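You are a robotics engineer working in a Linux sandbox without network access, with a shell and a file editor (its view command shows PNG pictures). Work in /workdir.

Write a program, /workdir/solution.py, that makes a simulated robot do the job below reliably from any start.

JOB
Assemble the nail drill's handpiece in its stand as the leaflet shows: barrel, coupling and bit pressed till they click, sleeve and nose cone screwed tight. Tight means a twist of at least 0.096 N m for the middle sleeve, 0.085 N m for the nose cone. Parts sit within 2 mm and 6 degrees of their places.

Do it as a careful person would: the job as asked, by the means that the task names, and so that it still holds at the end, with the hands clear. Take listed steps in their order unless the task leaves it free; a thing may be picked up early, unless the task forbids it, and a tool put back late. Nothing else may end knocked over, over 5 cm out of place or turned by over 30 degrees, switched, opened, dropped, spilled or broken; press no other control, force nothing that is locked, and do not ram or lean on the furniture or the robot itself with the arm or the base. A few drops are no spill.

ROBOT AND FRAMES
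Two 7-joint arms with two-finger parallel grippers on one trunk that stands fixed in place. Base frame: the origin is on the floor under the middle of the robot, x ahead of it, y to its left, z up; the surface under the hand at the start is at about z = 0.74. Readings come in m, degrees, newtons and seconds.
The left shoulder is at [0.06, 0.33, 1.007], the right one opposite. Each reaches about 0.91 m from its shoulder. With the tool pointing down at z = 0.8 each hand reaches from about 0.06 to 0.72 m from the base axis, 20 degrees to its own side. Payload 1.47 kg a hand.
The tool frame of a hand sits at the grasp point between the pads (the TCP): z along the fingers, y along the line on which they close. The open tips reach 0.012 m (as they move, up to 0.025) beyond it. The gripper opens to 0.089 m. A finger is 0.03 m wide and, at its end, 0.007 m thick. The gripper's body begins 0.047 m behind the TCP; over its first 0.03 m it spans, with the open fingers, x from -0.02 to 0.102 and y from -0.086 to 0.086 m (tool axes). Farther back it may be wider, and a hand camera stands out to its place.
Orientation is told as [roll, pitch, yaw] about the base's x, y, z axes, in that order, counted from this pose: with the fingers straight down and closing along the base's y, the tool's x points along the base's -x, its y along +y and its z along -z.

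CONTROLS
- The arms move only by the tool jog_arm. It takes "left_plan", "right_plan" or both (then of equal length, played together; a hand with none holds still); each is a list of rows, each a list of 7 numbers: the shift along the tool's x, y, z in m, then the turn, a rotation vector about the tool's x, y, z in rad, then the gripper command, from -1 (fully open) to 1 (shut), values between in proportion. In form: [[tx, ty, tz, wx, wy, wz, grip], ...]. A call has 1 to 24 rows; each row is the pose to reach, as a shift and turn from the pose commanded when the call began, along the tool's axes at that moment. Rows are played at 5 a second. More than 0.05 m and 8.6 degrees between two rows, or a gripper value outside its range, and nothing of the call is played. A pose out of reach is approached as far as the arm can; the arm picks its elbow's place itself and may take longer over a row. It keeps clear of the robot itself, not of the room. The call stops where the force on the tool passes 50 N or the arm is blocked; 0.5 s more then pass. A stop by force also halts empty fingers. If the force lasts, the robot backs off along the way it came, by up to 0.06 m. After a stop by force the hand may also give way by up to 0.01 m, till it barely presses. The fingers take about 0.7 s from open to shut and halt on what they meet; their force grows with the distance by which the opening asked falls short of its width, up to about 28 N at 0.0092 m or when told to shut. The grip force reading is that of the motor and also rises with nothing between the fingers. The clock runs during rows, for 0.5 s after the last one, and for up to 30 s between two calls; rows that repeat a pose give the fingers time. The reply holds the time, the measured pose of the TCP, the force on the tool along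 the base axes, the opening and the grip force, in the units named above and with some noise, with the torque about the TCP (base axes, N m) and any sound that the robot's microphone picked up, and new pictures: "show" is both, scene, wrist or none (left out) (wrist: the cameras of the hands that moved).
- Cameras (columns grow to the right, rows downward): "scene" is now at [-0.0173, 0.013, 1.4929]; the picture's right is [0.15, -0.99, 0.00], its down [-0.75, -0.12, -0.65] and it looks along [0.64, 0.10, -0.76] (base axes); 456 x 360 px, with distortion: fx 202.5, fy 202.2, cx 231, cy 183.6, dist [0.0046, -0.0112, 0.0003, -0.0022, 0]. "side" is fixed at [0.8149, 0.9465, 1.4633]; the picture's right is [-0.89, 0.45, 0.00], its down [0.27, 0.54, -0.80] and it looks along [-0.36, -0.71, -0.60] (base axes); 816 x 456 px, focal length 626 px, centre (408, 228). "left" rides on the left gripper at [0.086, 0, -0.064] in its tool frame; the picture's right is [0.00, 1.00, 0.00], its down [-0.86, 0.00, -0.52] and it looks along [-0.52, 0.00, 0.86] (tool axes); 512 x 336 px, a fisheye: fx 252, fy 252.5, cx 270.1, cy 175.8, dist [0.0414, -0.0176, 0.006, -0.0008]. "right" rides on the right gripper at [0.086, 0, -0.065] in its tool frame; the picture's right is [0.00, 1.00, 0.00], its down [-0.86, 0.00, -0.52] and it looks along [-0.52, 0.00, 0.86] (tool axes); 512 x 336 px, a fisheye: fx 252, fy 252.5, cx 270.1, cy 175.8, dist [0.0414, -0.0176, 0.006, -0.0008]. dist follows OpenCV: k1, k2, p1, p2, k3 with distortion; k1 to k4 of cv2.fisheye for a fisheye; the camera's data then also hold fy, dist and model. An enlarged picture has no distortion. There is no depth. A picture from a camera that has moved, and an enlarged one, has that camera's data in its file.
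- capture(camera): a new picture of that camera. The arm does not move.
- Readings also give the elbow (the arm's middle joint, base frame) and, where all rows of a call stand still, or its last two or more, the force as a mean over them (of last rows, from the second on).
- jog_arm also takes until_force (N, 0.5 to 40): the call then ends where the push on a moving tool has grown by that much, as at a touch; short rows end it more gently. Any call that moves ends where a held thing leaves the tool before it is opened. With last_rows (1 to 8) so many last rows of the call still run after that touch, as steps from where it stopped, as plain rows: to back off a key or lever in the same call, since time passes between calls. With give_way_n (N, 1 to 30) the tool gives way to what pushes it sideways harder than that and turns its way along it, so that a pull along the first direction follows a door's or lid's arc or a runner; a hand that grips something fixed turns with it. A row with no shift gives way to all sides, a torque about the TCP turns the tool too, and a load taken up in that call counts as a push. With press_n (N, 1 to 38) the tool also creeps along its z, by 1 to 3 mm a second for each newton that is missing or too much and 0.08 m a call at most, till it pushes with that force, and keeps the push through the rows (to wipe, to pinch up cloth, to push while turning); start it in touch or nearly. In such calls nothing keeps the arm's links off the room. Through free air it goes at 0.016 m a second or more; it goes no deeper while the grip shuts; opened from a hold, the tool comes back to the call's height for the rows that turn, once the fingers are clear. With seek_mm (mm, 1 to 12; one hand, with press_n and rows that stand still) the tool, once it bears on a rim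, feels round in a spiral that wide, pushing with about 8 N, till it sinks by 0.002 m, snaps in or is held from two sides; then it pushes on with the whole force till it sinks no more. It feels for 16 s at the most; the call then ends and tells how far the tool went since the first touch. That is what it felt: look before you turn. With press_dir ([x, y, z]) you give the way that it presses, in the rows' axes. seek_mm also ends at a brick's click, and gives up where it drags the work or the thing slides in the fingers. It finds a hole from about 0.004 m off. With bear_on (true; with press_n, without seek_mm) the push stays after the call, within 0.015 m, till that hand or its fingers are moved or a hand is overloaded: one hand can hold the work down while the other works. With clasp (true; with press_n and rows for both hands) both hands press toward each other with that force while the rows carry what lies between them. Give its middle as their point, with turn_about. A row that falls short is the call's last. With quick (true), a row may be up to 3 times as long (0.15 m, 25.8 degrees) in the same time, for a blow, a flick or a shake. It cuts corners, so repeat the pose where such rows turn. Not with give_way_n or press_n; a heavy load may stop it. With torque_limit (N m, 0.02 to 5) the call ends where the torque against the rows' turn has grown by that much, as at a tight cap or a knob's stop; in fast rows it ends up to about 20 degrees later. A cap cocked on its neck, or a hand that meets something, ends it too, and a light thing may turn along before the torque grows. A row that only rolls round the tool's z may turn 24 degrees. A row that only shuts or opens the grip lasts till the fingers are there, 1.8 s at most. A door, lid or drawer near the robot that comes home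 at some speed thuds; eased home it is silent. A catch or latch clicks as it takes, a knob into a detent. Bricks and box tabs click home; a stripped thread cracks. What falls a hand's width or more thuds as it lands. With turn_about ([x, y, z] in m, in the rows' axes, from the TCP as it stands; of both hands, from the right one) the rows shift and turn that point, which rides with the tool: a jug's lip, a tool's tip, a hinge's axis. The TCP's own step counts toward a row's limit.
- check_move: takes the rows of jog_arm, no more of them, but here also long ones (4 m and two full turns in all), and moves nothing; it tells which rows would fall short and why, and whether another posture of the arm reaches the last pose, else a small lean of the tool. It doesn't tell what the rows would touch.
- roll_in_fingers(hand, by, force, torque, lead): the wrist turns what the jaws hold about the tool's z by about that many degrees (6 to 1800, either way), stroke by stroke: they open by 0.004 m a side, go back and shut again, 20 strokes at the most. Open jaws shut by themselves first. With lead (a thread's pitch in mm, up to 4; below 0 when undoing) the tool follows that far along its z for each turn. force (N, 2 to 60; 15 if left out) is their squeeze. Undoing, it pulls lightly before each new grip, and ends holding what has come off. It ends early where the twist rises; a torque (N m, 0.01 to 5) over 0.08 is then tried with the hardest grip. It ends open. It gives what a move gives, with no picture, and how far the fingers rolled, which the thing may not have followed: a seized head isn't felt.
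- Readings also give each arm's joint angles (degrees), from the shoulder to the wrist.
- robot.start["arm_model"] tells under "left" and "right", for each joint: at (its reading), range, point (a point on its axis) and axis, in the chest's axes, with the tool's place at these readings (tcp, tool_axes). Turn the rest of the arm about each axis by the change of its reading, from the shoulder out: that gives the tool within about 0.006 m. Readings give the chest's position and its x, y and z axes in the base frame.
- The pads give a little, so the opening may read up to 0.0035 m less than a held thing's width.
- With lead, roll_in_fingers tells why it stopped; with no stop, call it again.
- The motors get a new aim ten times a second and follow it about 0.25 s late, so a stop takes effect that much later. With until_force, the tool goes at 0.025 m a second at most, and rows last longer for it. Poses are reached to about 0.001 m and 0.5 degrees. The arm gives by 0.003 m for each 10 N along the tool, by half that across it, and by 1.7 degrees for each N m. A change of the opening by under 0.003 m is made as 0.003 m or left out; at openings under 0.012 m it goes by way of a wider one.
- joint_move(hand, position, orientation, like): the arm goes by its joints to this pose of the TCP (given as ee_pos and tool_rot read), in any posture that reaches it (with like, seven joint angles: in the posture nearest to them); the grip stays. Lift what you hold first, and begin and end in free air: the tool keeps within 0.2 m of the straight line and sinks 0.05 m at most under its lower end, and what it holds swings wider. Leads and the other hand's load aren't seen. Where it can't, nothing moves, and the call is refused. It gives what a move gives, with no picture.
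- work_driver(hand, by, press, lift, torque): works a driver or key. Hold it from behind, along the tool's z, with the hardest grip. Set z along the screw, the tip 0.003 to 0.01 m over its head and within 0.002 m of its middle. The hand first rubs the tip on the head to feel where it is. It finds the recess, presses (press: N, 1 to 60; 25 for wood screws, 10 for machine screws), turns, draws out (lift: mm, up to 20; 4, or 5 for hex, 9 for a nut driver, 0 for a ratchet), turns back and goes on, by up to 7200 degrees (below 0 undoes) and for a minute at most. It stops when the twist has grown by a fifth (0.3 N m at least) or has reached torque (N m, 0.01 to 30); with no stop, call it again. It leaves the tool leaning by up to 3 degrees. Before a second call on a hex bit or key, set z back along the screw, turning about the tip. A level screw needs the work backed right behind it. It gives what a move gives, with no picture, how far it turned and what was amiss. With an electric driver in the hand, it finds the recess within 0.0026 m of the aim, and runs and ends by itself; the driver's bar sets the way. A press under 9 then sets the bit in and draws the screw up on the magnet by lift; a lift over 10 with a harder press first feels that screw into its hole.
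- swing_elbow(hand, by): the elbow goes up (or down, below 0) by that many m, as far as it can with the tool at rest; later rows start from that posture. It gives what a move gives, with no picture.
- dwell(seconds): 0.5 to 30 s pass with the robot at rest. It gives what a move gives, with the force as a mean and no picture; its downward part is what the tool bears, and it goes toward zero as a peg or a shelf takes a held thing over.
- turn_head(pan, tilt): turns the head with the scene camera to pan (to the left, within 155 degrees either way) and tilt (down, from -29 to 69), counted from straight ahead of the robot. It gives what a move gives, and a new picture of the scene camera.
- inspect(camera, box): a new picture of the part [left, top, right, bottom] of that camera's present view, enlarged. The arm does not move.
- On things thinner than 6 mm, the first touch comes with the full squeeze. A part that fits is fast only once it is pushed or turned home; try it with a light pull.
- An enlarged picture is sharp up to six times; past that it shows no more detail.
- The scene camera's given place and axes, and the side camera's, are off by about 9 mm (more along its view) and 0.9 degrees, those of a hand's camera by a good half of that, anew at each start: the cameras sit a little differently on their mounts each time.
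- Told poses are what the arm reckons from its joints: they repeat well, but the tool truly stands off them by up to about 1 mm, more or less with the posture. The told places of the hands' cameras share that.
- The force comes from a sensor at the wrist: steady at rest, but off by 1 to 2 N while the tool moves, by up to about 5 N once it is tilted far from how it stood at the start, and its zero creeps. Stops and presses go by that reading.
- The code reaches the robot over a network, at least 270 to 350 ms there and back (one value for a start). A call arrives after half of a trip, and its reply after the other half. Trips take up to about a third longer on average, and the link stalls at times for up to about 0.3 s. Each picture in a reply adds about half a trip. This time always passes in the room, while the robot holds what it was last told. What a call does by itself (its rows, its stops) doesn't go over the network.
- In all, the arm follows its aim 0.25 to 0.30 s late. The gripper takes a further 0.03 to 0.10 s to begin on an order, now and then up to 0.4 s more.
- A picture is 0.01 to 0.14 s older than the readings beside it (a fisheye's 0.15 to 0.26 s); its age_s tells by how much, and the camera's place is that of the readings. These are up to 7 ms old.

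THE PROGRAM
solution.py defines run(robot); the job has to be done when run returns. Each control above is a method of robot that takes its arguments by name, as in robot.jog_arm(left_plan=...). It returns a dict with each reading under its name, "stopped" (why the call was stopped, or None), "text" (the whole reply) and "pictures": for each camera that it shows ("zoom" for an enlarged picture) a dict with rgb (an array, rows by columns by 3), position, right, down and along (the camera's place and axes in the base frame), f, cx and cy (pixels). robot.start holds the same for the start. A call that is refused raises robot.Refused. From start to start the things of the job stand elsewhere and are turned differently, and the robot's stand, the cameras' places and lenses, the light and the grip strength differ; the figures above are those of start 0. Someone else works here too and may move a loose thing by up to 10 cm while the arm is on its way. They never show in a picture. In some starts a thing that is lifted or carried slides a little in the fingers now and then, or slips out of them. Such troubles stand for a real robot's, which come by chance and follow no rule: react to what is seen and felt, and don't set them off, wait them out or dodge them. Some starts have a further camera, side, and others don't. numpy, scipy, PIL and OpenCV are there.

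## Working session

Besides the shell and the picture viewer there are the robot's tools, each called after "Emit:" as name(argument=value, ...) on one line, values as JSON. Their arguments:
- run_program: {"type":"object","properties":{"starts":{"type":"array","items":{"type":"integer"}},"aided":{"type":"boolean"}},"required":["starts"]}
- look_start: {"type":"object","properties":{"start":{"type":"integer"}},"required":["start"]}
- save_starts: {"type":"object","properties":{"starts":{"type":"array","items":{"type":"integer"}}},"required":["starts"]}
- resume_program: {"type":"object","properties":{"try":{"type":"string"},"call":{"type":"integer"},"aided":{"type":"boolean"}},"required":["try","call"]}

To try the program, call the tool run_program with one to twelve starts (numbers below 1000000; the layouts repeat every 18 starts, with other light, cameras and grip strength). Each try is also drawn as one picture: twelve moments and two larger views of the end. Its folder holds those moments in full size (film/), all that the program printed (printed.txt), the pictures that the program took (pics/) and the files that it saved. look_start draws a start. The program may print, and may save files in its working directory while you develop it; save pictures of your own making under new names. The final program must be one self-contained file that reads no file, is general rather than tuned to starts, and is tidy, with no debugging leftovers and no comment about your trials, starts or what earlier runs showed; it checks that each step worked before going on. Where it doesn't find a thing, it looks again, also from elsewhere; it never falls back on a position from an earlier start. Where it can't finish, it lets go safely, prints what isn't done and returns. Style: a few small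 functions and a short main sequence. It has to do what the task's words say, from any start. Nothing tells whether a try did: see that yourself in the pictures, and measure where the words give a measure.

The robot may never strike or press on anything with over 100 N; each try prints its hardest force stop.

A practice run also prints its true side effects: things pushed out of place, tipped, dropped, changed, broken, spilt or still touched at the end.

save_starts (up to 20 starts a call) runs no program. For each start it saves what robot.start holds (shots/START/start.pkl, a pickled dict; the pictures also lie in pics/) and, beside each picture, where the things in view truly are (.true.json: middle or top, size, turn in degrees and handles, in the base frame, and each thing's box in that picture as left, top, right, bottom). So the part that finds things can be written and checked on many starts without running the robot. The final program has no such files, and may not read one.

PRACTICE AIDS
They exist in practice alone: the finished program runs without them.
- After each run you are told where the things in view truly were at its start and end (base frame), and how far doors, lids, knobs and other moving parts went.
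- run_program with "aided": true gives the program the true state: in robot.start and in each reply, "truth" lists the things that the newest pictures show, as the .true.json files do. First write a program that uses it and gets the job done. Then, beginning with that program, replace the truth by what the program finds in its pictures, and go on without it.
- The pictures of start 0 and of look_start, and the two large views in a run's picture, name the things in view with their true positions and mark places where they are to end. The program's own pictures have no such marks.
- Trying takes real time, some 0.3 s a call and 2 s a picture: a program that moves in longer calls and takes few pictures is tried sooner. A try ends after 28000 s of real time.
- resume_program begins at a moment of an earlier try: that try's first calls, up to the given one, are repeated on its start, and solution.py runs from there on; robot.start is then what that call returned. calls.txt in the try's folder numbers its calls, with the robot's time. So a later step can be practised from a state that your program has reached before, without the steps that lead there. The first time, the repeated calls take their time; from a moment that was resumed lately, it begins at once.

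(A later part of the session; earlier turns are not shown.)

Emit:
run_program(starts=[0,2,4,5,6,7,8,9,10,11,12,13], aided=true)

```text
start 0: the program ran to its end; ended at 13 s after 5 calls; force stops 0; side effects: none; picture: runs/017_start0/film.png
truly, at the start (base frame, m): handpiece stand middle [0.652, 0.15, 0.772], turned -90.0 degrees; drill motor middle [0.617, 0.354, 0.783], turned -39.0 degrees; ball bearing middle [0.692, 0.05, 0.76], turned -90.0 degrees; chuck spindle middle [0.692, -0.015, 0.777], turned -90.0 degrees; lock ring middle [0.735, -0.118, 0.758], turned -78.0 degrees; handpiece barrel middle [0.698, 0.413, 0.762], turned -119.0 degrees; shaft coupling middle [0.735, 0.124, 0.755], turned -99.0 degrees; middle sleeve middle [0.749, 0.228, 0.761], turned -5.0 degrees; nose cone middle [0.699, -0.158, 0.752], turned 168.0 degrees; carbide barrel bit middle [0.606, -0.05, 0.769], turned -90.0 degrees; pink t-shirt middle [0.749, -0.267, 0.784], its own corners (two of the hem, then the upper outer ends) [[0.655, -0.275, 0.743], [0.759, -0.249, 0.742], [0.668, -0.396, 0.752], [0.68, -0.208, 0.741]], the middle of its top edge [0.859, -0.299, 0.745], 12% lying open; handpiece lesson board middle [0.642, 0.15, 0.755], turned -90.0 degrees
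truly, at the end (base frame, m): handpiece stand middle [0.652, 0.15, 0.772], turned -90.0 degrees; drill motor middle [0.617, 0.354, 0.783], turned -39.0 degrees; ball bearing middle [0.692, 0.05, 0.76], turned -90.0 degrees; chuck spindle middle [0.692, -0.015, 0.777], turned -90.0 degrees; lock ring middle [0.735, -0.118, 0.758], turned -78.0 degrees; handpiece barrel middle [0.698, 0.413, 0.762], turned -119.0 degrees; shaft coupling middle [0.735, 0.124, 0.755], turned -99.0 degrees; middle sleeve middle [0.749, 0.228, 0.761], turned -5.0 degrees; nose cone middle [0.699, -0.158, 0.752], turned 168.0 degrees; carbide barrel bit middle [0.606, -0.05, 0.769], turned -90.0 degrees

start 2: the program ran to its end; ended at 14 s after 6 calls; force stops 0; side effects: none; picture: runs/017_start2/film.png
truly, at the start (base frame, m): handpiece stand middle [0.602, 0.0, 0.772], turned -90.0 degrees; drill motor middle [0.619, 0.225, 0.783], turned -112.0 degrees; ball bearing middle [0.642, -0.1, 0.76], turned -90.0 degrees; chuck spindle middle [0.642, -0.165, 0.777], turned -90.0 degrees; lock ring middle [0.508, -0.165, 0.758], turned 18.0 degrees; handpiece barrel middle [0.631, 0.323, 0.753], turned -16.0 degrees; shaft coupling middle [0.705, 0.022, 0.749], turned 15.0 degrees; middle sleeve middle [0.71, 0.077, 0.753], turned 11.0 degrees; nose cone middle [0.51, -0.017, 0.763], turned 140.0 degrees; handpiece lesson board middle [0.592, 0.0, 0.755], turned -90.0 degrees
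truly, at the end (base frame, m): handpiece stand middle [0.602, 0.0, 0.772], turned -90.0 degrees; drill motor middle [0.619, 0.225, 0.783], turned -112.0 degrees; ball bearing middle [0.642, -0.1, 0.76], turned -90.0 degrees; chuck spindle middle [0.642, -0.165, 0.777], turned -90.0 degrees; lock ring middle [0.508, -0.165, 0.758], turned 18.0 degrees; handpiece barrel middle [0.631, 0.323, 0.753], turned -16.0 degrees; shaft coupling middle [0.705, 0.022, 0.749], turned 15.0 degrees; middle sleeve middle [0.71, 0.077, 0.753], turned 11.0 degrees; nose cone middle [0.51, -0.017, 0.763], turned 140.0 degrees; pink t-shirt middle [0.699, -0.417, 0.784], its own corners (two of the hem, then the upper outer ends) [[0.605, -0.425, 0.743], [0.709, -0.399, 0.742], [0.618, -0.546, 0.752], [0.63, -0.358, 0.741]], the middle of its top edge [0.809, -0.449, 0.745], 12% lying open

start 4: the program ran to its end; ended at 14 s after 6 calls; force stops 0; side effects: none; picture: runs/017_start4/film.png
truly, at the start (base frame, m): handpiece stand middle [0.63, -0.005, 0.772], turned -14.0 degrees; drill motor middle [0.673, 0.331, 0.774], turned 31.0 degrees; ball bearing middle [0.642, -0.1, 0.76], turned -90.0 degrees; chuck spindle middle [0.642, -0.165, 0.777], turned -90.0 degrees; lock ring middle [0.62, -0.29, 0.754], turned 91.0 degrees; handpiece barrel middle [0.668, 0.277, 0.762], turned -139.0 degrees; shaft coupling middle [0.706, 0.19, 0.746], turned -162.0 degrees; middle sleeve middle [0.601, 0.224, 0.762], turned 150.0 degrees; nose cone middle [0.505, 0.035, 0.763], turned -122.0 degrees; carbide barrel bit middle [0.556, -0.2, 0.769], turned -90.0 degrees; handpiece lesson board middle [0.592, 0.0, 0.755], turned -90.0 degrees
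truly, at the end (base frame, m): handpiece stand middle [0.63, -0.005, 0.772], turned -14.0 degrees; drill motor middle [0.673, 0.331, 0.774], turned 31.0 degrees; ball bearing middle [0.642, -0.1, 0.76], turned -90.0 degrees; chuck spindle middle [0.642, -0.165, 0.777], turned -90.0 degrees; lock ring middle [0.62, -0.29, 0.754], turned 91.0 degrees; handpiece barrel middle [0.668, 0.277, 0.762], turned -139.0 degrees; shaft coupling middle [0.706, 0.19, 0.746], turned -162.0 degrees; middle sleeve middle [0.601, 0.224, 0.762], turned 150.0 degrees; nose cone middle [0.505, 0.035, 0.763], turned -122.0 degrees; carbide barrel bit middle [0.556, -0.2, 0.769], turned -90.0 degrees; pink t-shirt middle [0.699, -0.417, 0.784], its own corners (two of the hem, then the upper outer ends) [[0.605, -0.425, 0.743], [0.709, -0.399, 0.742], [0.618, -0.546, 0.752], [0.63, -0.358, 0.741]], the middle of its top edge [0.809, -0.449, 0.745], 12% lying open

start 5: the program ran to its end; ended at 18 s after 6 calls; force stops 0; side effects: none; picture: runs/017_start5/film.png
truly, at the start (base frame, m): handpiece stand middle [0.618, 0.033, 0.772], turned 17.0 degrees; drill motor middle [0.548, 0.19, 0.783], turned 145.0 degrees; ball bearing middle [0.643, -0.099, 0.76], turned -89.0 degrees; chuck spindle middle [0.643, -0.164, 0.777], turned -90.0 degrees; lock ring middle [0.639, -0.276, 0.758], turned 98.0 degrees; handpiece barrel middle [0.79, 0.264, 0.753], turned -10.0 degrees; shaft coupling middle [0.588, -0.075, 0.755], turned 174.0 degrees; middle sleeve middle [0.679, 0.172, 0.763], turned -73.0 degrees; nose cone middle [0.572, -0.169, 0.763], turned 165.0 degrees; carbide barrel bit middle [0.559, -0.199, 0.769], turned -89.0 degrees; handpiece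 lesson board middle [0.592, 0.001, 0.755], turned -90.0 degrees; pink t-shirt middle [0.699, -0.417, 0.784], its own corners (two of the hem, then the upper outer ends) [[0.605, -0.425, 0.743], [0.709, -0.399, 0.742], [0.618, -0.546, 0.752], [0.63, -0.358, 0.741]], the middle of its top edge [0.809, -0.449, 0.745], 12% lying open; leaflet middle [0.849, 0.012, 0.873], turned -90.0 degrees
truly, at the end (base frame, m): handpiece stand middle [0.618, 0.033, 0.772], turned 17.0 degrees; drill motor middle [0.548, 0.19, 0.783], turned 145.0 degrees; ball bearing middle [0.643, -0.099, 0.76], turned -89.0 degrees; chuck spindle middle [0.643, -0.164, 0.777], turned -90.0 degrees; lock ring middle [0.639, -0.276, 0.758], turned 98.0 degrees; handpiece barrel middle [0.79, 0.264, 0.753], turned -10.0 degrees; shaft coupling middle [0.588, -0.075, 0.755], turned 174.0 degrees; middle sleeve middle [0.679, 0.172, 0.763], turned -73.0 degrees; nose cone middle [0.572, -0.169, 0.763], turned 165.0 degrees; carbide barrel bit middle [0.559, -0.199, 0.769], turned -89.0 degrees; pink t-shirt middle [0.699, -0.417, 0.784], its own corners (two of the hem, then the upper outer ends) [[0.605, -0.425, 0.743], [0.709, -0.399, 0.742], [0.618, -0.546, 0.752], [0.63, -0.358, 0.741]], the middle of its top edge [0.809, -0.449, 0.745], 12% lying open

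start 6: the program ran to its end; ended at 18 s after 6 calls; force stops 0; side effects: none; picture: runs/017_start6/film.png
truly, at the start (base frame, m): handpiece stand middle [0.602, 0.1, 0.772], turned -90.0 degrees; drill motor middle [0.685, 0.341, 0.783], turned -26.0 degrees; ball bearing middle [0.642, 0.0, 0.76], turned -90.0 degrees; chuck spindle middle [0.642, -0.065, 0.777], turned -90.0 degrees; lock ring middle [0.509, 0.005, 0.758], turned -91.0 degrees; handpiece barrel middle [0.597, 0.369, 0.762], turned 13.0 degrees; shaft coupling middle [0.715, 0.08, 0.746], turned 26.0 degrees; middle sleeve middle [0.716, 0.167, 0.754], turned 14.0 degrees; nose cone middle [0.726, -0.145, 0.751], turned -40.0 degrees; carbide barrel bit middle [0.556, -0.1, 0.769], turned -90.0 degrees; handpiece lesson board middle [0.592, 0.1, 0.755], turned -90.0 degrees
truly, at the end (base frame, m): handpiece stand middle [0.602, 0.1, 0.772], turned -90.0 degrees; drill motor middle [0.685, 0.341, 0.783], turned -26.0 degrees; ball bearing middle [0.642, 0.0, 0.76], turned -90.0 degrees; chuck spindle middle [0.642, -0.065, 0.777], turned -90.0 degrees; lock ring middle [0.509, 0.005, 0.758], turned -91.0 degrees; handpiece barrel middle [0.597, 0.369, 0.762], turned 13.0 degrees; shaft coupling middle [0.715, 0.08, 0.746], turned 26.0 degrees; middle sleeve middle [0.716, 0.167, 0.754], turned 14.0 degrees; nose cone middle [0.726, -0.145, 0.751], turned -40.0 degrees; carbide barrel bit middle [0.556, -0.1, 0.769], turned -90.0 degrees; pink t-shirt middle [0.699, -0.317, 0.784], its own corners (two of the hem, then the upper outer ends) [[0.605, -0.325, 0.743], [0.709, -0.299, 0.742], [0.618, -0.446, 0.752], [0.63, -0.258, 0.741]], the middle of its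 top edge [0.809, -0.349, 0.745], 12% lying open

start 7: the program ran to its end; ended at 12 s after 5 calls; force stops 0; side effects: none; picture: runs/017_start7/film.png
truly, at the start (base frame, m): handpiece stand middle [0.602, 0.05, 0.772], turned -90.0 degrees; drill motor middle [0.542, 0.307, 0.783], turned 3.0 degrees; ball bearing middle [0.642, -0.05, 0.76], turned -90.0 degrees; chuck spindle middle [0.642, -0.115, 0.777], turned -90.0 degrees; lock ring middle [0.535, -0.12, 0.758], turned 6.0 degrees; handpiece barrel middle [0.658, 0.351, 0.753], turned 13.0 degrees; shaft coupling middle [0.707, 0.149, 0.746], turned -95.0 degrees; middle sleeve middle [0.618, 0.241, 0.763], turned -86.0 degrees; nose cone middle [0.577, 0.19, 0.763], turned -147.0 degrees; carbide barrel bit middle [0.556, -0.15, 0.769], turned -90.0 degrees; handpiece lesson board middle [0.592, 0.05, 0.755], turned -90.0 degrees; pink t-shirt middle [0.699, -0.367, 0.784], its own corners (two of the hem, then the upper outer ends) [[0.605, -0.375, 0.743], [0.709, -0.349, 0.742], [0.618, -0.496, 0.752], [0.63, -0.308, 0.741]], the middle of its top edge [0.809, -0.399, 0.745], 12% lying open
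truly, at the end (base frame, m): handpiece stand middle [0.602, 0.05, 0.772], turned -90.0 degrees; drill motor middle [0.542, 0.307, 0.783], turned 3.0 degrees; ball bearing middle [0.642, -0.05, 0.76], turned -90.0 degrees; chuck spindle middle [0.642, -0.115, 0.777], turned -90.0 degrees; lock ring middle [0.535, -0.12, 0.758], turned 6.0 degrees; handpiece barrel middle [0.658, 0.351, 0.753], turned 13.0 degrees; shaft coupling middle [0.707, 0.149, 0.746], turned -95.0 degrees; middle sleeve middle [0.618, 0.241, 0.763], turned -86.0 degrees; nose cone middle [0.577, 0.19, 0.763], turned -147.0 degrees; carbide barrel bit middle [0.556, -0.15, 0.769], turned -90.0 degrees; pink t-shirt middle [0.699, -0.367, 0.784], its own corners (two of the hem, then the upper outer ends) [[0.605, -0.375, 0.743], [0.709, -0.349, 0.742], [0.618, -0.496, 0.752], [0.63, -0.308, 0.741]], the middle of its top edge [0.809, -0.399, 0.745], 12% lying open

start 8: the program ran to its end; ended at 12 s after 5 calls; force stops 0; side effects: none; picture: runs/017_start8/film.png
truly, at the start (base frame, m): handpiece stand middle [0.652, 0.05, 0.772], turned -90.0 degrees; drill motor middle [0.769, 0.372, 0.774], turned -132.0 degrees; ball bearing middle [0.692, -0.05, 0.76], turned -90.0 degrees; chuck spindle middle [0.692, -0.115, 0.777], turned -90.0 degrees; lock ring middle [0.591, -0.098, 0.758], turned 143.0 degrees; handpiece barrel middle [0.637, 0.328, 0.762], turned -111.0 degrees; shaft coupling middle [0.649, -0.055, 0.755], turned -65.0 degrees; middle sleeve middle [0.649, 0.17, 0.763], turned -39.0 degrees; nose cone middle [0.608, -0.043, 0.763], turned 113.0 degrees; carbide barrel bit middle [0.606, -0.15, 0.769], turned -90.0 degrees
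truly, at the end (base frame, m): handpiece stand middle [0.652, 0.05, 0.772], turned -90.0 degrees; drill motor middle [0.769, 0.372, 0.774], turned -132.0 degrees; ball bearing middle [0.692, -0.05, 0.76], turned -90.0 degrees; chuck spindle middle [0.692, -0.115, 0.777], turned -90.0 degrees; lock ring middle [0.591, -0.098, 0.758], turned 143.0 degrees; handpiece barrel middle [0.637, 0.328, 0.762], turned -111.0 degrees; shaft coupling middle [0.649, -0.055, 0.755], turned -65.0 degrees; middle sleeve middle [0.649, 0.17, 0.763], turned -39.0 degrees; nose cone middle [0.608, -0.043, 0.763], turned 113.0 degrees; carbide barrel bit middle [0.606, -0.15, 0.769], turned -90.0 degrees

start 9: the program ran to its end; ended at 20 s after 7 calls; force stops 0; side effects: none; picture: runs/017_start9/film.png
truly, at the start (base frame, m): handpiece stand middle [0.608, 0.002, 0.772], turned -89.0 degrees; drill motor middle [0.613, 0.349, 0.774], turned -151.0 degrees; ball bearing middle [0.649, -0.098, 0.76], turned -89.0 degrees; chuck spindle middle [0.649, -0.163, 0.777], turned -89.0 degrees; lock ring middle [0.52, -0.095, 0.758], turned -14.0 degrees; handpiece barrel middle [0.54, 0.2, 0.762], turned 96.0 degrees; shaft coupling middle [0.622, 0.139, 0.755], turned -138.0 degrees; middle sleeve middle [0.683, 0.168, 0.763], turned -79.0 degrees; nose cone middle [0.533, -0.178, 0.763], turned -166.0 degrees; carbide barrel bit middle [0.564, -0.199, 0.769], turned -89.0 degrees; handpiece lesson board middle [0.598, 0.002, 0.755], turned -89.0 degrees; pink t-shirt middle [0.699, -0.417, 0.784], its own corners (two of the hem, then the upper outer ends) [[0.605, -0.425, 0.743], [0.709, -0.399, 0.742], [0.618, -0.546, 0.752], [0.63, -0.358, 0.741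]], the middle of its top edge [0.809, -0.449, 0.745], 12% lying open
truly, at the end (base frame, m): handpiece stand middle [0.608, 0.002, 0.772], turned -89.0 degrees; drill motor middle [0.613, 0.349, 0.774], turned -151.0 degrees; ball bearing middle [0.649, -0.098, 0.76], turned -89.0 degrees; chuck spindle middle [0.649, -0.163, 0.777], turned -89.0 degrees; lock ring middle [0.52, -0.095, 0.758], turned -14.0 degrees; handpiece barrel middle [0.54, 0.2, 0.762], turned 96.0 degrees; shaft coupling middle [0.622, 0.139, 0.755], turned -138.0 degrees; middle sleeve middle [0.683, 0.168, 0.763], turned -79.0 degrees; nose cone middle [0.533, -0.178, 0.763], turned -166.0 degrees; carbide barrel bit middle [0.564, -0.199, 0.769], turned -89.0 degrees; pink t-shirt middle [0.699, -0.417, 0.784], its own corners (two of the hem, then the upper outer ends) [[0.605, -0.425, 0.743], [0.709, -0.399, 0.742], [0.618, -0.546, 0.752], [0.63, -0.358, 0.741]], the middle of its top edge [0.809, -0.449, 0.745], 12% lying open

start 10: the program ran to its end; ended at 18 s after 6 calls; force stops 0; side effects: none; picture: runs/017_start10/film.png
truly, at the start (base frame, m): handpiece stand middle [0.602, 0.0, 0.772], turned -90.0 degrees; drill motor middle [0.603, 0.226, 0.783], turned 144.0 degrees; ball bearing middle [0.642, -0.1, 0.76], turned -90.0 degrees; chuck spindle middle [0.642, -0.165, 0.777], turned -90.0 degrees; lock ring middle [0.687, -0.237, 0.758], turned -131.0 degrees; handpiece barrel middle [0.705, 0.356, 0.753], turned -100.0 degrees; shaft coupling middle [0.706, 0.204, 0.746], turned -74.0 degrees; middle sleeve middle [0.611, 0.136, 0.763], turned -103.0 degrees; nose cone middle [0.66, -0.31, 0.752], turned -3.0 degrees; carbide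 barrel bit middle [0.556, -0.2, 0.769], turned -90.0 degrees; handpiece lesson board middle [0.592, 0.0, 0.755], turned -90.0 degrees; leaflet middle [0.85, 0.084, 0.873], turned -94.0 degrees
truly, at the end (base frame, m): handpiece stand middle [0.602, 0.0, 0.772], turned -90.0 degrees; drill motor middle [0.603, 0.226, 0.783], turned 144.0 degrees; ball bearing middle [0.642, -0.1, 0.76], turned -90.0 degrees; chuck spindle middle [0.642, -0.165, 0.777], turned -90.0 degrees; lock ring middle [0.687, -0.237, 0.758], turned -131.0 degrees; handpiece barrel middle [0.705, 0.356, 0.753], turned -100.0 degrees; shaft coupling middle [0.706, 0.204, 0.746], turned -74.0 degrees; middle sleeve middle [0.611, 0.136, 0.763], turned -103.0 degrees; nose cone middle [0.66, -0.31, 0.752], turned -3.0 degrees; carbide barrel bit middle [0.556, -0.2, 0.769], turned -90.0 degrees; pink t-shirt middle [0.699, -0.417, 0.784], its own corners (two of the hem, then the upper outer ends) [[0.605, -0.425, 0.743], [0.709, -0.399, 0.742], [0.618, -0.546, 0.752], [0.63, -0.358, 0.741]], the middle of its top edge [0.809, -0.449, 0.745], 12% lying open

start 11: the program ran to its end; ended at 18 s after 6 calls; force stops 0; side effects: none; picture: runs/017_start11/film.png
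truly, at the start (base frame, m): handpiece stand middle [0.634, -0.057, 0.772], turned -115.0 degrees; drill motor middle [0.596, 0.269, 0.774], turned 41.0 degrees; ball bearing middle [0.642, -0.15, 0.76], turned -90.0 degrees; chuck spindle middle [0.642, -0.215, 0.777], turned -90.0 degrees; lock ring middle [0.634, -0.317, 0.758], turned 20.0 degrees; handpiece barrel middle [0.764, 0.16, 0.753], turned 141.0 degrees; shaft coupling middle [0.71, 0.077, 0.746], turned -142.0 degrees; middle sleeve middle [0.597, 0.101, 0.763], turned 162.0 degrees; nose cone middle [0.528, -0.234, 0.763], turned 95.0 degrees; carbide barrel bit middle [0.556, -0.25, 0.769], turned -90.0 degrees; handpiece lesson board middle [0.592, -0.05, 0.755], turned -90.0 degrees
truly, at the end (base frame, m): handpiece stand middle [0.634, -0.057, 0.772], turned -115.0 degrees; drill motor middle [0.596, 0.269, 0.774], turned 41.0 degrees; ball bearing middle [0.642, -0.15, 0.76], turned -90.0 degrees; chuck spindle middle [0.642, -0.215, 0.777], turned -90.0 degrees; lock ring middle [0.634, -0.317, 0.758], turned 20.0 degrees; handpiece barrel middle [0.764, 0.16, 0.753], turned 141.0 degrees; shaft coupling middle [0.71, 0.077, 0.746], turned -142.0 degrees; middle sleeve middle [0.597, 0.101, 0.763], turned 162.0 degrees; nose cone middle [0.528, -0.234, 0.763], turned 95.0 degrees; carbide barrel bit middle [0.556, -0.25, 0.769], turned -90.0 degrees; pink t-shirt middle [0.699, -0.467, 0.784], its own corners (two of the hem, then the upper outer ends) [[0.605, -0.475, 0.743], [0.709, -0.449, 0.742], [0.618, -0.596, 0.752], [0.63, -0.408, 0.741]], the middle of its top edge [0.809, -0.499, 0.745], 12% lying open

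start 12: the program ran to its end; ended at 18 s after 6 calls; force stops 0; side effects: none; picture: runs/017_start12/film.png
truly, at the start (base frame, m): handpiece stand middle [0.684, -0.054, 0.772], turned -165.0 degrees; drill motor middle [0.789, 0.231, 0.774], turned 155.0 degrees; ball bearing middle [0.692, -0.15, 0.76], turned -90.0 degrees; chuck spindle middle [0.692, -0.215, 0.777], turned -90.0 degrees; lock ring middle [0.612, -0.159, 0.758], turned 58.0 degrees; handpiece barrel middle [0.587, 0.156, 0.762], turned 79.0 degrees; shaft coupling middle [0.667, 0.149, 0.755], turned -108.0 degrees; middle sleeve middle [0.767, 0.091, 0.754], turned 2.0 degrees; nose cone middle [0.529, -0.196, 0.754], turned -28.0 degrees; carbide barrel bit middle [0.606, -0.25, 0.769], turned -90.0 degrees; handpiece lesson board middle [0.642, -0.05, 0.755], turned -90.0 degrees
truly, at the end (base frame, m): handpiece stand middle [0.684, -0.054, 0.772], turned -165.0 degrees; drill motor middle [0.789, 0.231, 0.774], turned 155.0 degrees; ball bearing middle [0.692, -0.15, 0.76], turned -90.0 degrees; chuck spindle middle [0.692, -0.215, 0.777], turned -90.0 degrees; lock ring middle [0.612, -0.159, 0.758], turned 58.0 degrees; handpiece barrel middle [0.587, 0.156, 0.762], turned 79.0 degrees; shaft coupling middle [0.667, 0.149, 0.755], turned -108.0 degrees; middle sleeve middle [0.767, 0.091, 0.754], turned 2.0 degrees; nose cone middle [0.529, -0.196, 0.754], turned -28.0 degrees; carbide barrel bit middle [0.606, -0.25, 0.769], turned -90.0 degrees

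start 13: the program ran to its end; ended at 18 s after 6 calls; force stops 0; side effects: none; picture: runs/017_start13/film.png
truly, at the start (base frame, m): handpiece stand middle [0.691, 0.126, 0.772], turned -162.0 degrees; drill motor middle [0.631, 0.298, 0.783], turned -26.0 degrees; ball bearing middle [0.692, 0.0, 0.76], turned -90.0 degrees; chuck spindle middle [0.692, -0.065, 0.777], turned -90.0 degrees; lock ring middle [0.66, -0.127, 0.758], turned -177.0 degrees; handpiece barrel middle [0.722, 0.491, 0.753], turned 62.0 degrees; shaft coupling middle [0.644, 0.027, 0.755], turned -167.0 degrees; middle sleeve middle [0.739, -0.072, 0.762], turned 59.0 degrees; nose cone middle [0.555, 0.192, 0.763], turned 178.0 degrees; carbide barrel bit middle [0.606, -0.1, 0.769], turned -90.0 degrees; handpiece lesson board middle [0.642, 0.1, 0.755], turned -90.0 degrees
truly, at the end (base frame, m): handpiece stand middle [0.691, 0.126, 0.772], turned -162.0 degrees; drill motor middle [0.631, 0.298, 0.783], turned -26.0 degrees; ball bearing middle [0.692, 0.0, 0.76], turned -90.0 degrees; chuck spindle middle [0.692, -0.065, 0.777], turned -90.0 degrees; lock ring middle [0.66, -0.127, 0.758], turned -177.0 degrees; handpiece barrel middle [0.722, 0.491, 0.753], turned 62.0 degrees; shaft coupling middle [0.644, 0.027, 0.755], turned -167.0 degrees; middle sleeve middle [0.739, -0.072, 0.762], turned 59.0 degrees; nose cone middle [0.555, 0.192, 0.763], turned 178.0 degrees; carbide barrel bit middle [0.606, -0.1, 0.769], turned -90.0 degrees
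```

```bash
cd /workdir; tail -12 runs/017_start0/out.txt; cat dev/fake.py
```

```text
    ~~~~~~~~~~~~^^^^^^^^^^^^
  File "solution.py", line 872, in get_bearings
    overview(rig, bench)
    ~~~~~~~~^^^^^^^^^^^^
  File "solution.py", line 836, in overview
    if read_scene(View(rig.call("inspect", camera="scene", box=box)["pictures"]["zoom"]), bench):
                       ~~~~~~~~^^^^^^^^^^^^^^^^^^^^^^^^^^^^^^^^^^^^
  File "solution.py", line 1423, in call
    if r['time'] > 1900: raise SystemError('time cap')
       ~^^^^^^^^
KeyError: 'time'

import json
class FakeRobot:
    def __init__(s,n): s.start=pickle.load(open(f'/workdir/shots/{n}/start.pkl','rb'))
def truth_of(n):
    T={}
    for f in glob.glob(f'/workdir/shots/{n%18}/pics/*.true.json'):
        for t in json.load(open(f))['things']: T[t['name']]=t
    return T
def fake(n):
    rig=Rig(FakeRobot(n)); T=truth_of(n); b=Bench()
    s=T['handpiece stand']['centre']; b.stand=pose([s[0],s[1],0.752])
    c=T['chuck spindle']['centre']; b.board=pose([c[0]-0.05,c[1]+0.165,0.749]); b.leaflet=pose([c[0]-0.05+0.16,c[1]+0.165,0.74])
    return rig,b
```

```bash
cd /workdir && cat dev/hooks.py && cat dev/main.py && cat full.sh && wc -l dev/[1-8][0-9]_*.py
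```

```text
import pickle, time, traceback
_out = open('out.txt', 'w') if 'NOLOG' not in globals() else None
LOG = []
TRUTH = {}
T0 = time.time()
def say(*a):
    print('%4d' % (time.time() - T0), ' '.join(str(np.round(x, 4).tolist()) if isinstance(x, (np.ndarray, float)) else str(x) for x in a), file=_out, flush=True)
def note_truth(r):
    for t in r.get('truth') or []:
        TRUTH[t['name']] = t
_call = Rig.call
NCALL = [0]
TAG = ['']
NOTE = {}
def call(self, control, **a):
    try:
        r = _call(self, control, **a)
    except Trouble as e:
        say('  !refused', e); raise
    NCALL[0] += 1
    if r['time'] > 1900: raise SystemError('time cap')
    note_truth(r)
    extra = [l for l in r['text'].split('\n') if not l.startswith(('left_', 'right_', 'chest', 'head', 'time', 'left joints', 'right joints'))]
    if control not in ('inspect', 'capture', 'turn_head', 'check_move') and (extra or r['stopped']):
        say('  #%d' % NCALL[0], control, ' | '.join(extra)[:500])
    if control == 'inspect':
        shot = dict(r['pictures']['zoom']); shot['png'] = cv2.imencode('.png', shot.pop('rgb'))[1]
        arm = getattr(self, a['camera'], None)
        LOG.append(dict(note=dict(NOTE), tag=TAG[0], n=NCALL[0], cam=a['camera'], box=a['box'], shot=shot, mount=None if arm is None else arm.mount_error, white=None if arm is None else arm.white,
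                        tools={x.name: x.tool for x in self.arms}, widths={x.name: x.opening for x in self.arms}, truth=dict(TRUTH)))
    return r
Rig.call = call
JOGS = []
_jog = Arm.jog
def jog(self, *goals, **k):
    before = self.tool
    r = _jog(self, *goals, **k)
    if goals: JOGS.append((self.name, NCALL[0], TAG[0], before, goals[-1], self.tool, k, r['stopped'], self.reading('contact_force')))
    return r
Arm.jog = jog
def save_log():
    pickle.dump(JOGS, open('jogs.pkl', 'wb'))
    pickle.dump(LOG, open('log.pkl', 'wb'))
SIZES = {'handpiece stand': 'stand', 'drill motor': 'motor', 'ball bearing': 'bearing', 'chuck spindle': 'spindle', 'lock ring': 'ring', 'handpiece barrel': 'barrel',
         'shaft coupling': 'coupling', 'middle sleeve': 'sleeve', 'nose cone': 'cone', 'carbide barrel bit': 'bit'}
import io, base64, zlib
def _rebuild(name, state):
    o = globals()[name].__new__(globals()[name]); vars(o).update(state); return o
class _P(pickle.Pickler):
    def persistent_id(s, o):
        if isinstance(o, Part): return 'part:' + o.name
        if isinstance(o, Arm): return 'arm:' + o.name
        if o is Bench or o is Solid or o is View: return 'class:' + o.__name__
def checkpoint(label, rig, bench, **extra):
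    start = {k: v for k, v in START[0].items() if k not in ('pictures', 'truth')}
    start.update({k: v for k, v in rig.readings.items() if k not in ('pictures', 'truth')})
    start['pictures'] = {k: {**v, 'rgb': np.zeros(v['rgb'].shape, np.uint8)} for k, v in START[0]['pictures'].items()}
    arms = {a.name: {k: v for k, v in vars(a).items() if k not in ('rig', 'other', 'chain', 'lens')} for a in rig.arms}
    f = io.BytesIO(); pickle.dump((start, NCALL[0], dict(TRUTH)), f); _P(f).dump((bench, arms, extra))
    open('cp_%03d_%s.txt' % (NCALL[0], label.replace(' ', '_')), 'w').write(base64.b64encode(zlib.compress(f.getvalue())).decode())
    say('== checkpoint', NCALL[0], label, 't', rig.readings['time'])
START = [None]
def restore(robot):
    f = io.BytesIO(zlib.decompress(base64.b64decode(STATE))); start, NCALL[0], truth = pickle.load(f); TRUTH.update(truth)
    START[0] = start
    class Old: pass
    old = Old(); old.start = start
    rig = Rig(old); rig.robot = robot; rig.readings.update(robot.start if robot else {})
    class U(pickle.Unpickler):
        def persistent_load(s, i):
            kind, name = i.split(':')
            if kind == 'class': return globals()[name]
            return getattr(rig, name) if kind == 'arm' else {**{p.name: p for p in LEAFLET_ORDER + [STAND]}, 'sleeve': SLEEVE}[name]
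        def find_class(s, module, name):
            return globals()[name] if name in ('Bench', 'Solid', 'View') else super().find_class(module, name)
    bench, arms, extra = U(f).load()
    for a in rig.arms: vars(a).update(arms[a.name])
    return rig, bench, extra
def _reduce_class(cls):
    return cls
LONG = {'handpiece barrel': BARREL, 'drill motor': MOTOR, 'shaft coupling': COUPLING, 'middle sleeve': SLEEVE, 'ball bearing': BEARING,
        'chuck spindle': SPINDLE, 'lock ring': RING, 'nose cone': CONE, 'carbide barrel bit': BIT, 'handpiece stand': STAND}
def true_place(part):
    return np.array(TRUTH[{v: k for k, v in LONG.items()}[part]]['centre'])
def tell_truth(*parts):
    for n, p in LONG.items():
        if p in parts and n in TRUTH: t = TRUTH[n]; say('   truth', p.name, t['centre'], 'yaw', t.get('yaw'), 'tilt', t.get('tilt'), t.get('foot_top_z'))
def DEBUG(views, items, blinds=()):
    ims = []
    for v in views:
        im = v.rgb.astype(np.uint8)
        for k, (p, w) in enumerate(items):
            pts = p.outline(w, v.eye, list(blinds) + [s for q, u in items if q is not p for s in q.solids(u)])[0]
            for u in v.pixels(pts) if len(pts) else []:
                if 0 <= u[0] < im.shape[1] - 1 and 0 <= u[1] < im.shape[0] - 1: im[int(round(u[1])), int(round(u[0]))] = [(0, 255, 0), (255, 255, 0)][k > 0]
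        ims.append(im)
    cv2.imwrite('d_%03d_%s.jpg' % (NCALL[0], TAG[0].replace(' ', '_')), np.hstack(ims)[..., ::-1], [cv2.IMWRITE_JPEG_QUALITY, 92, cv2.IMWRITE_JPEG_SAMPLING_FACTOR, cv2.IMWRITE_JPEG_SAMPLING_FACTOR_444])

def tell_found(score, part, where, tried):
    alt = max([f[0] for f in tried if f[1] is not part] + [0]); flip = max([f[0] for f in tried if f[1] is part and f[2][:3, 2] @ where[:3, 2] < 0] + [0])
    name = {v: k for k, v in LONG.items()}[part]
    err = 'err %.1f tilt %d/%d' % (norm(part.middle(where) - TRUTH[name]['centre']) * 1e3, angle(where[:3, 2], UP), TRUTH[name]['tilt']) if name in TRUTH else ''
    say('    #%d found %s %.2f alt %.2f flip %.2f' % (NCALL[0], part.name, score, alt, flip), err, part.middle(where).round(3), where[:3, 2].round(2))

_run = run
def run(robot):
    START[0] = robot.start; note_truth(robot.start)
    try:
        _run(robot)
    except Exception:
        say(traceback.format_exc())
    save_log()
#!/bin/bash
./mk.sh dev/[1-8][0-9]_*.py dev/hooks.py dev/main.py; python3 -m py_compile solution.py
   88 dev/10_geom.py
  271 dev/20_arm.py
  163 dev/30_vision.py
  131 dev/40_parts.py
  143 dev/45_scene.py
  170 dev/50_seeing.py
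  110 dev/60_grasp.py
   93 dev/70_handling.py
  232 dev/80_assembly.py
 1401 total
```

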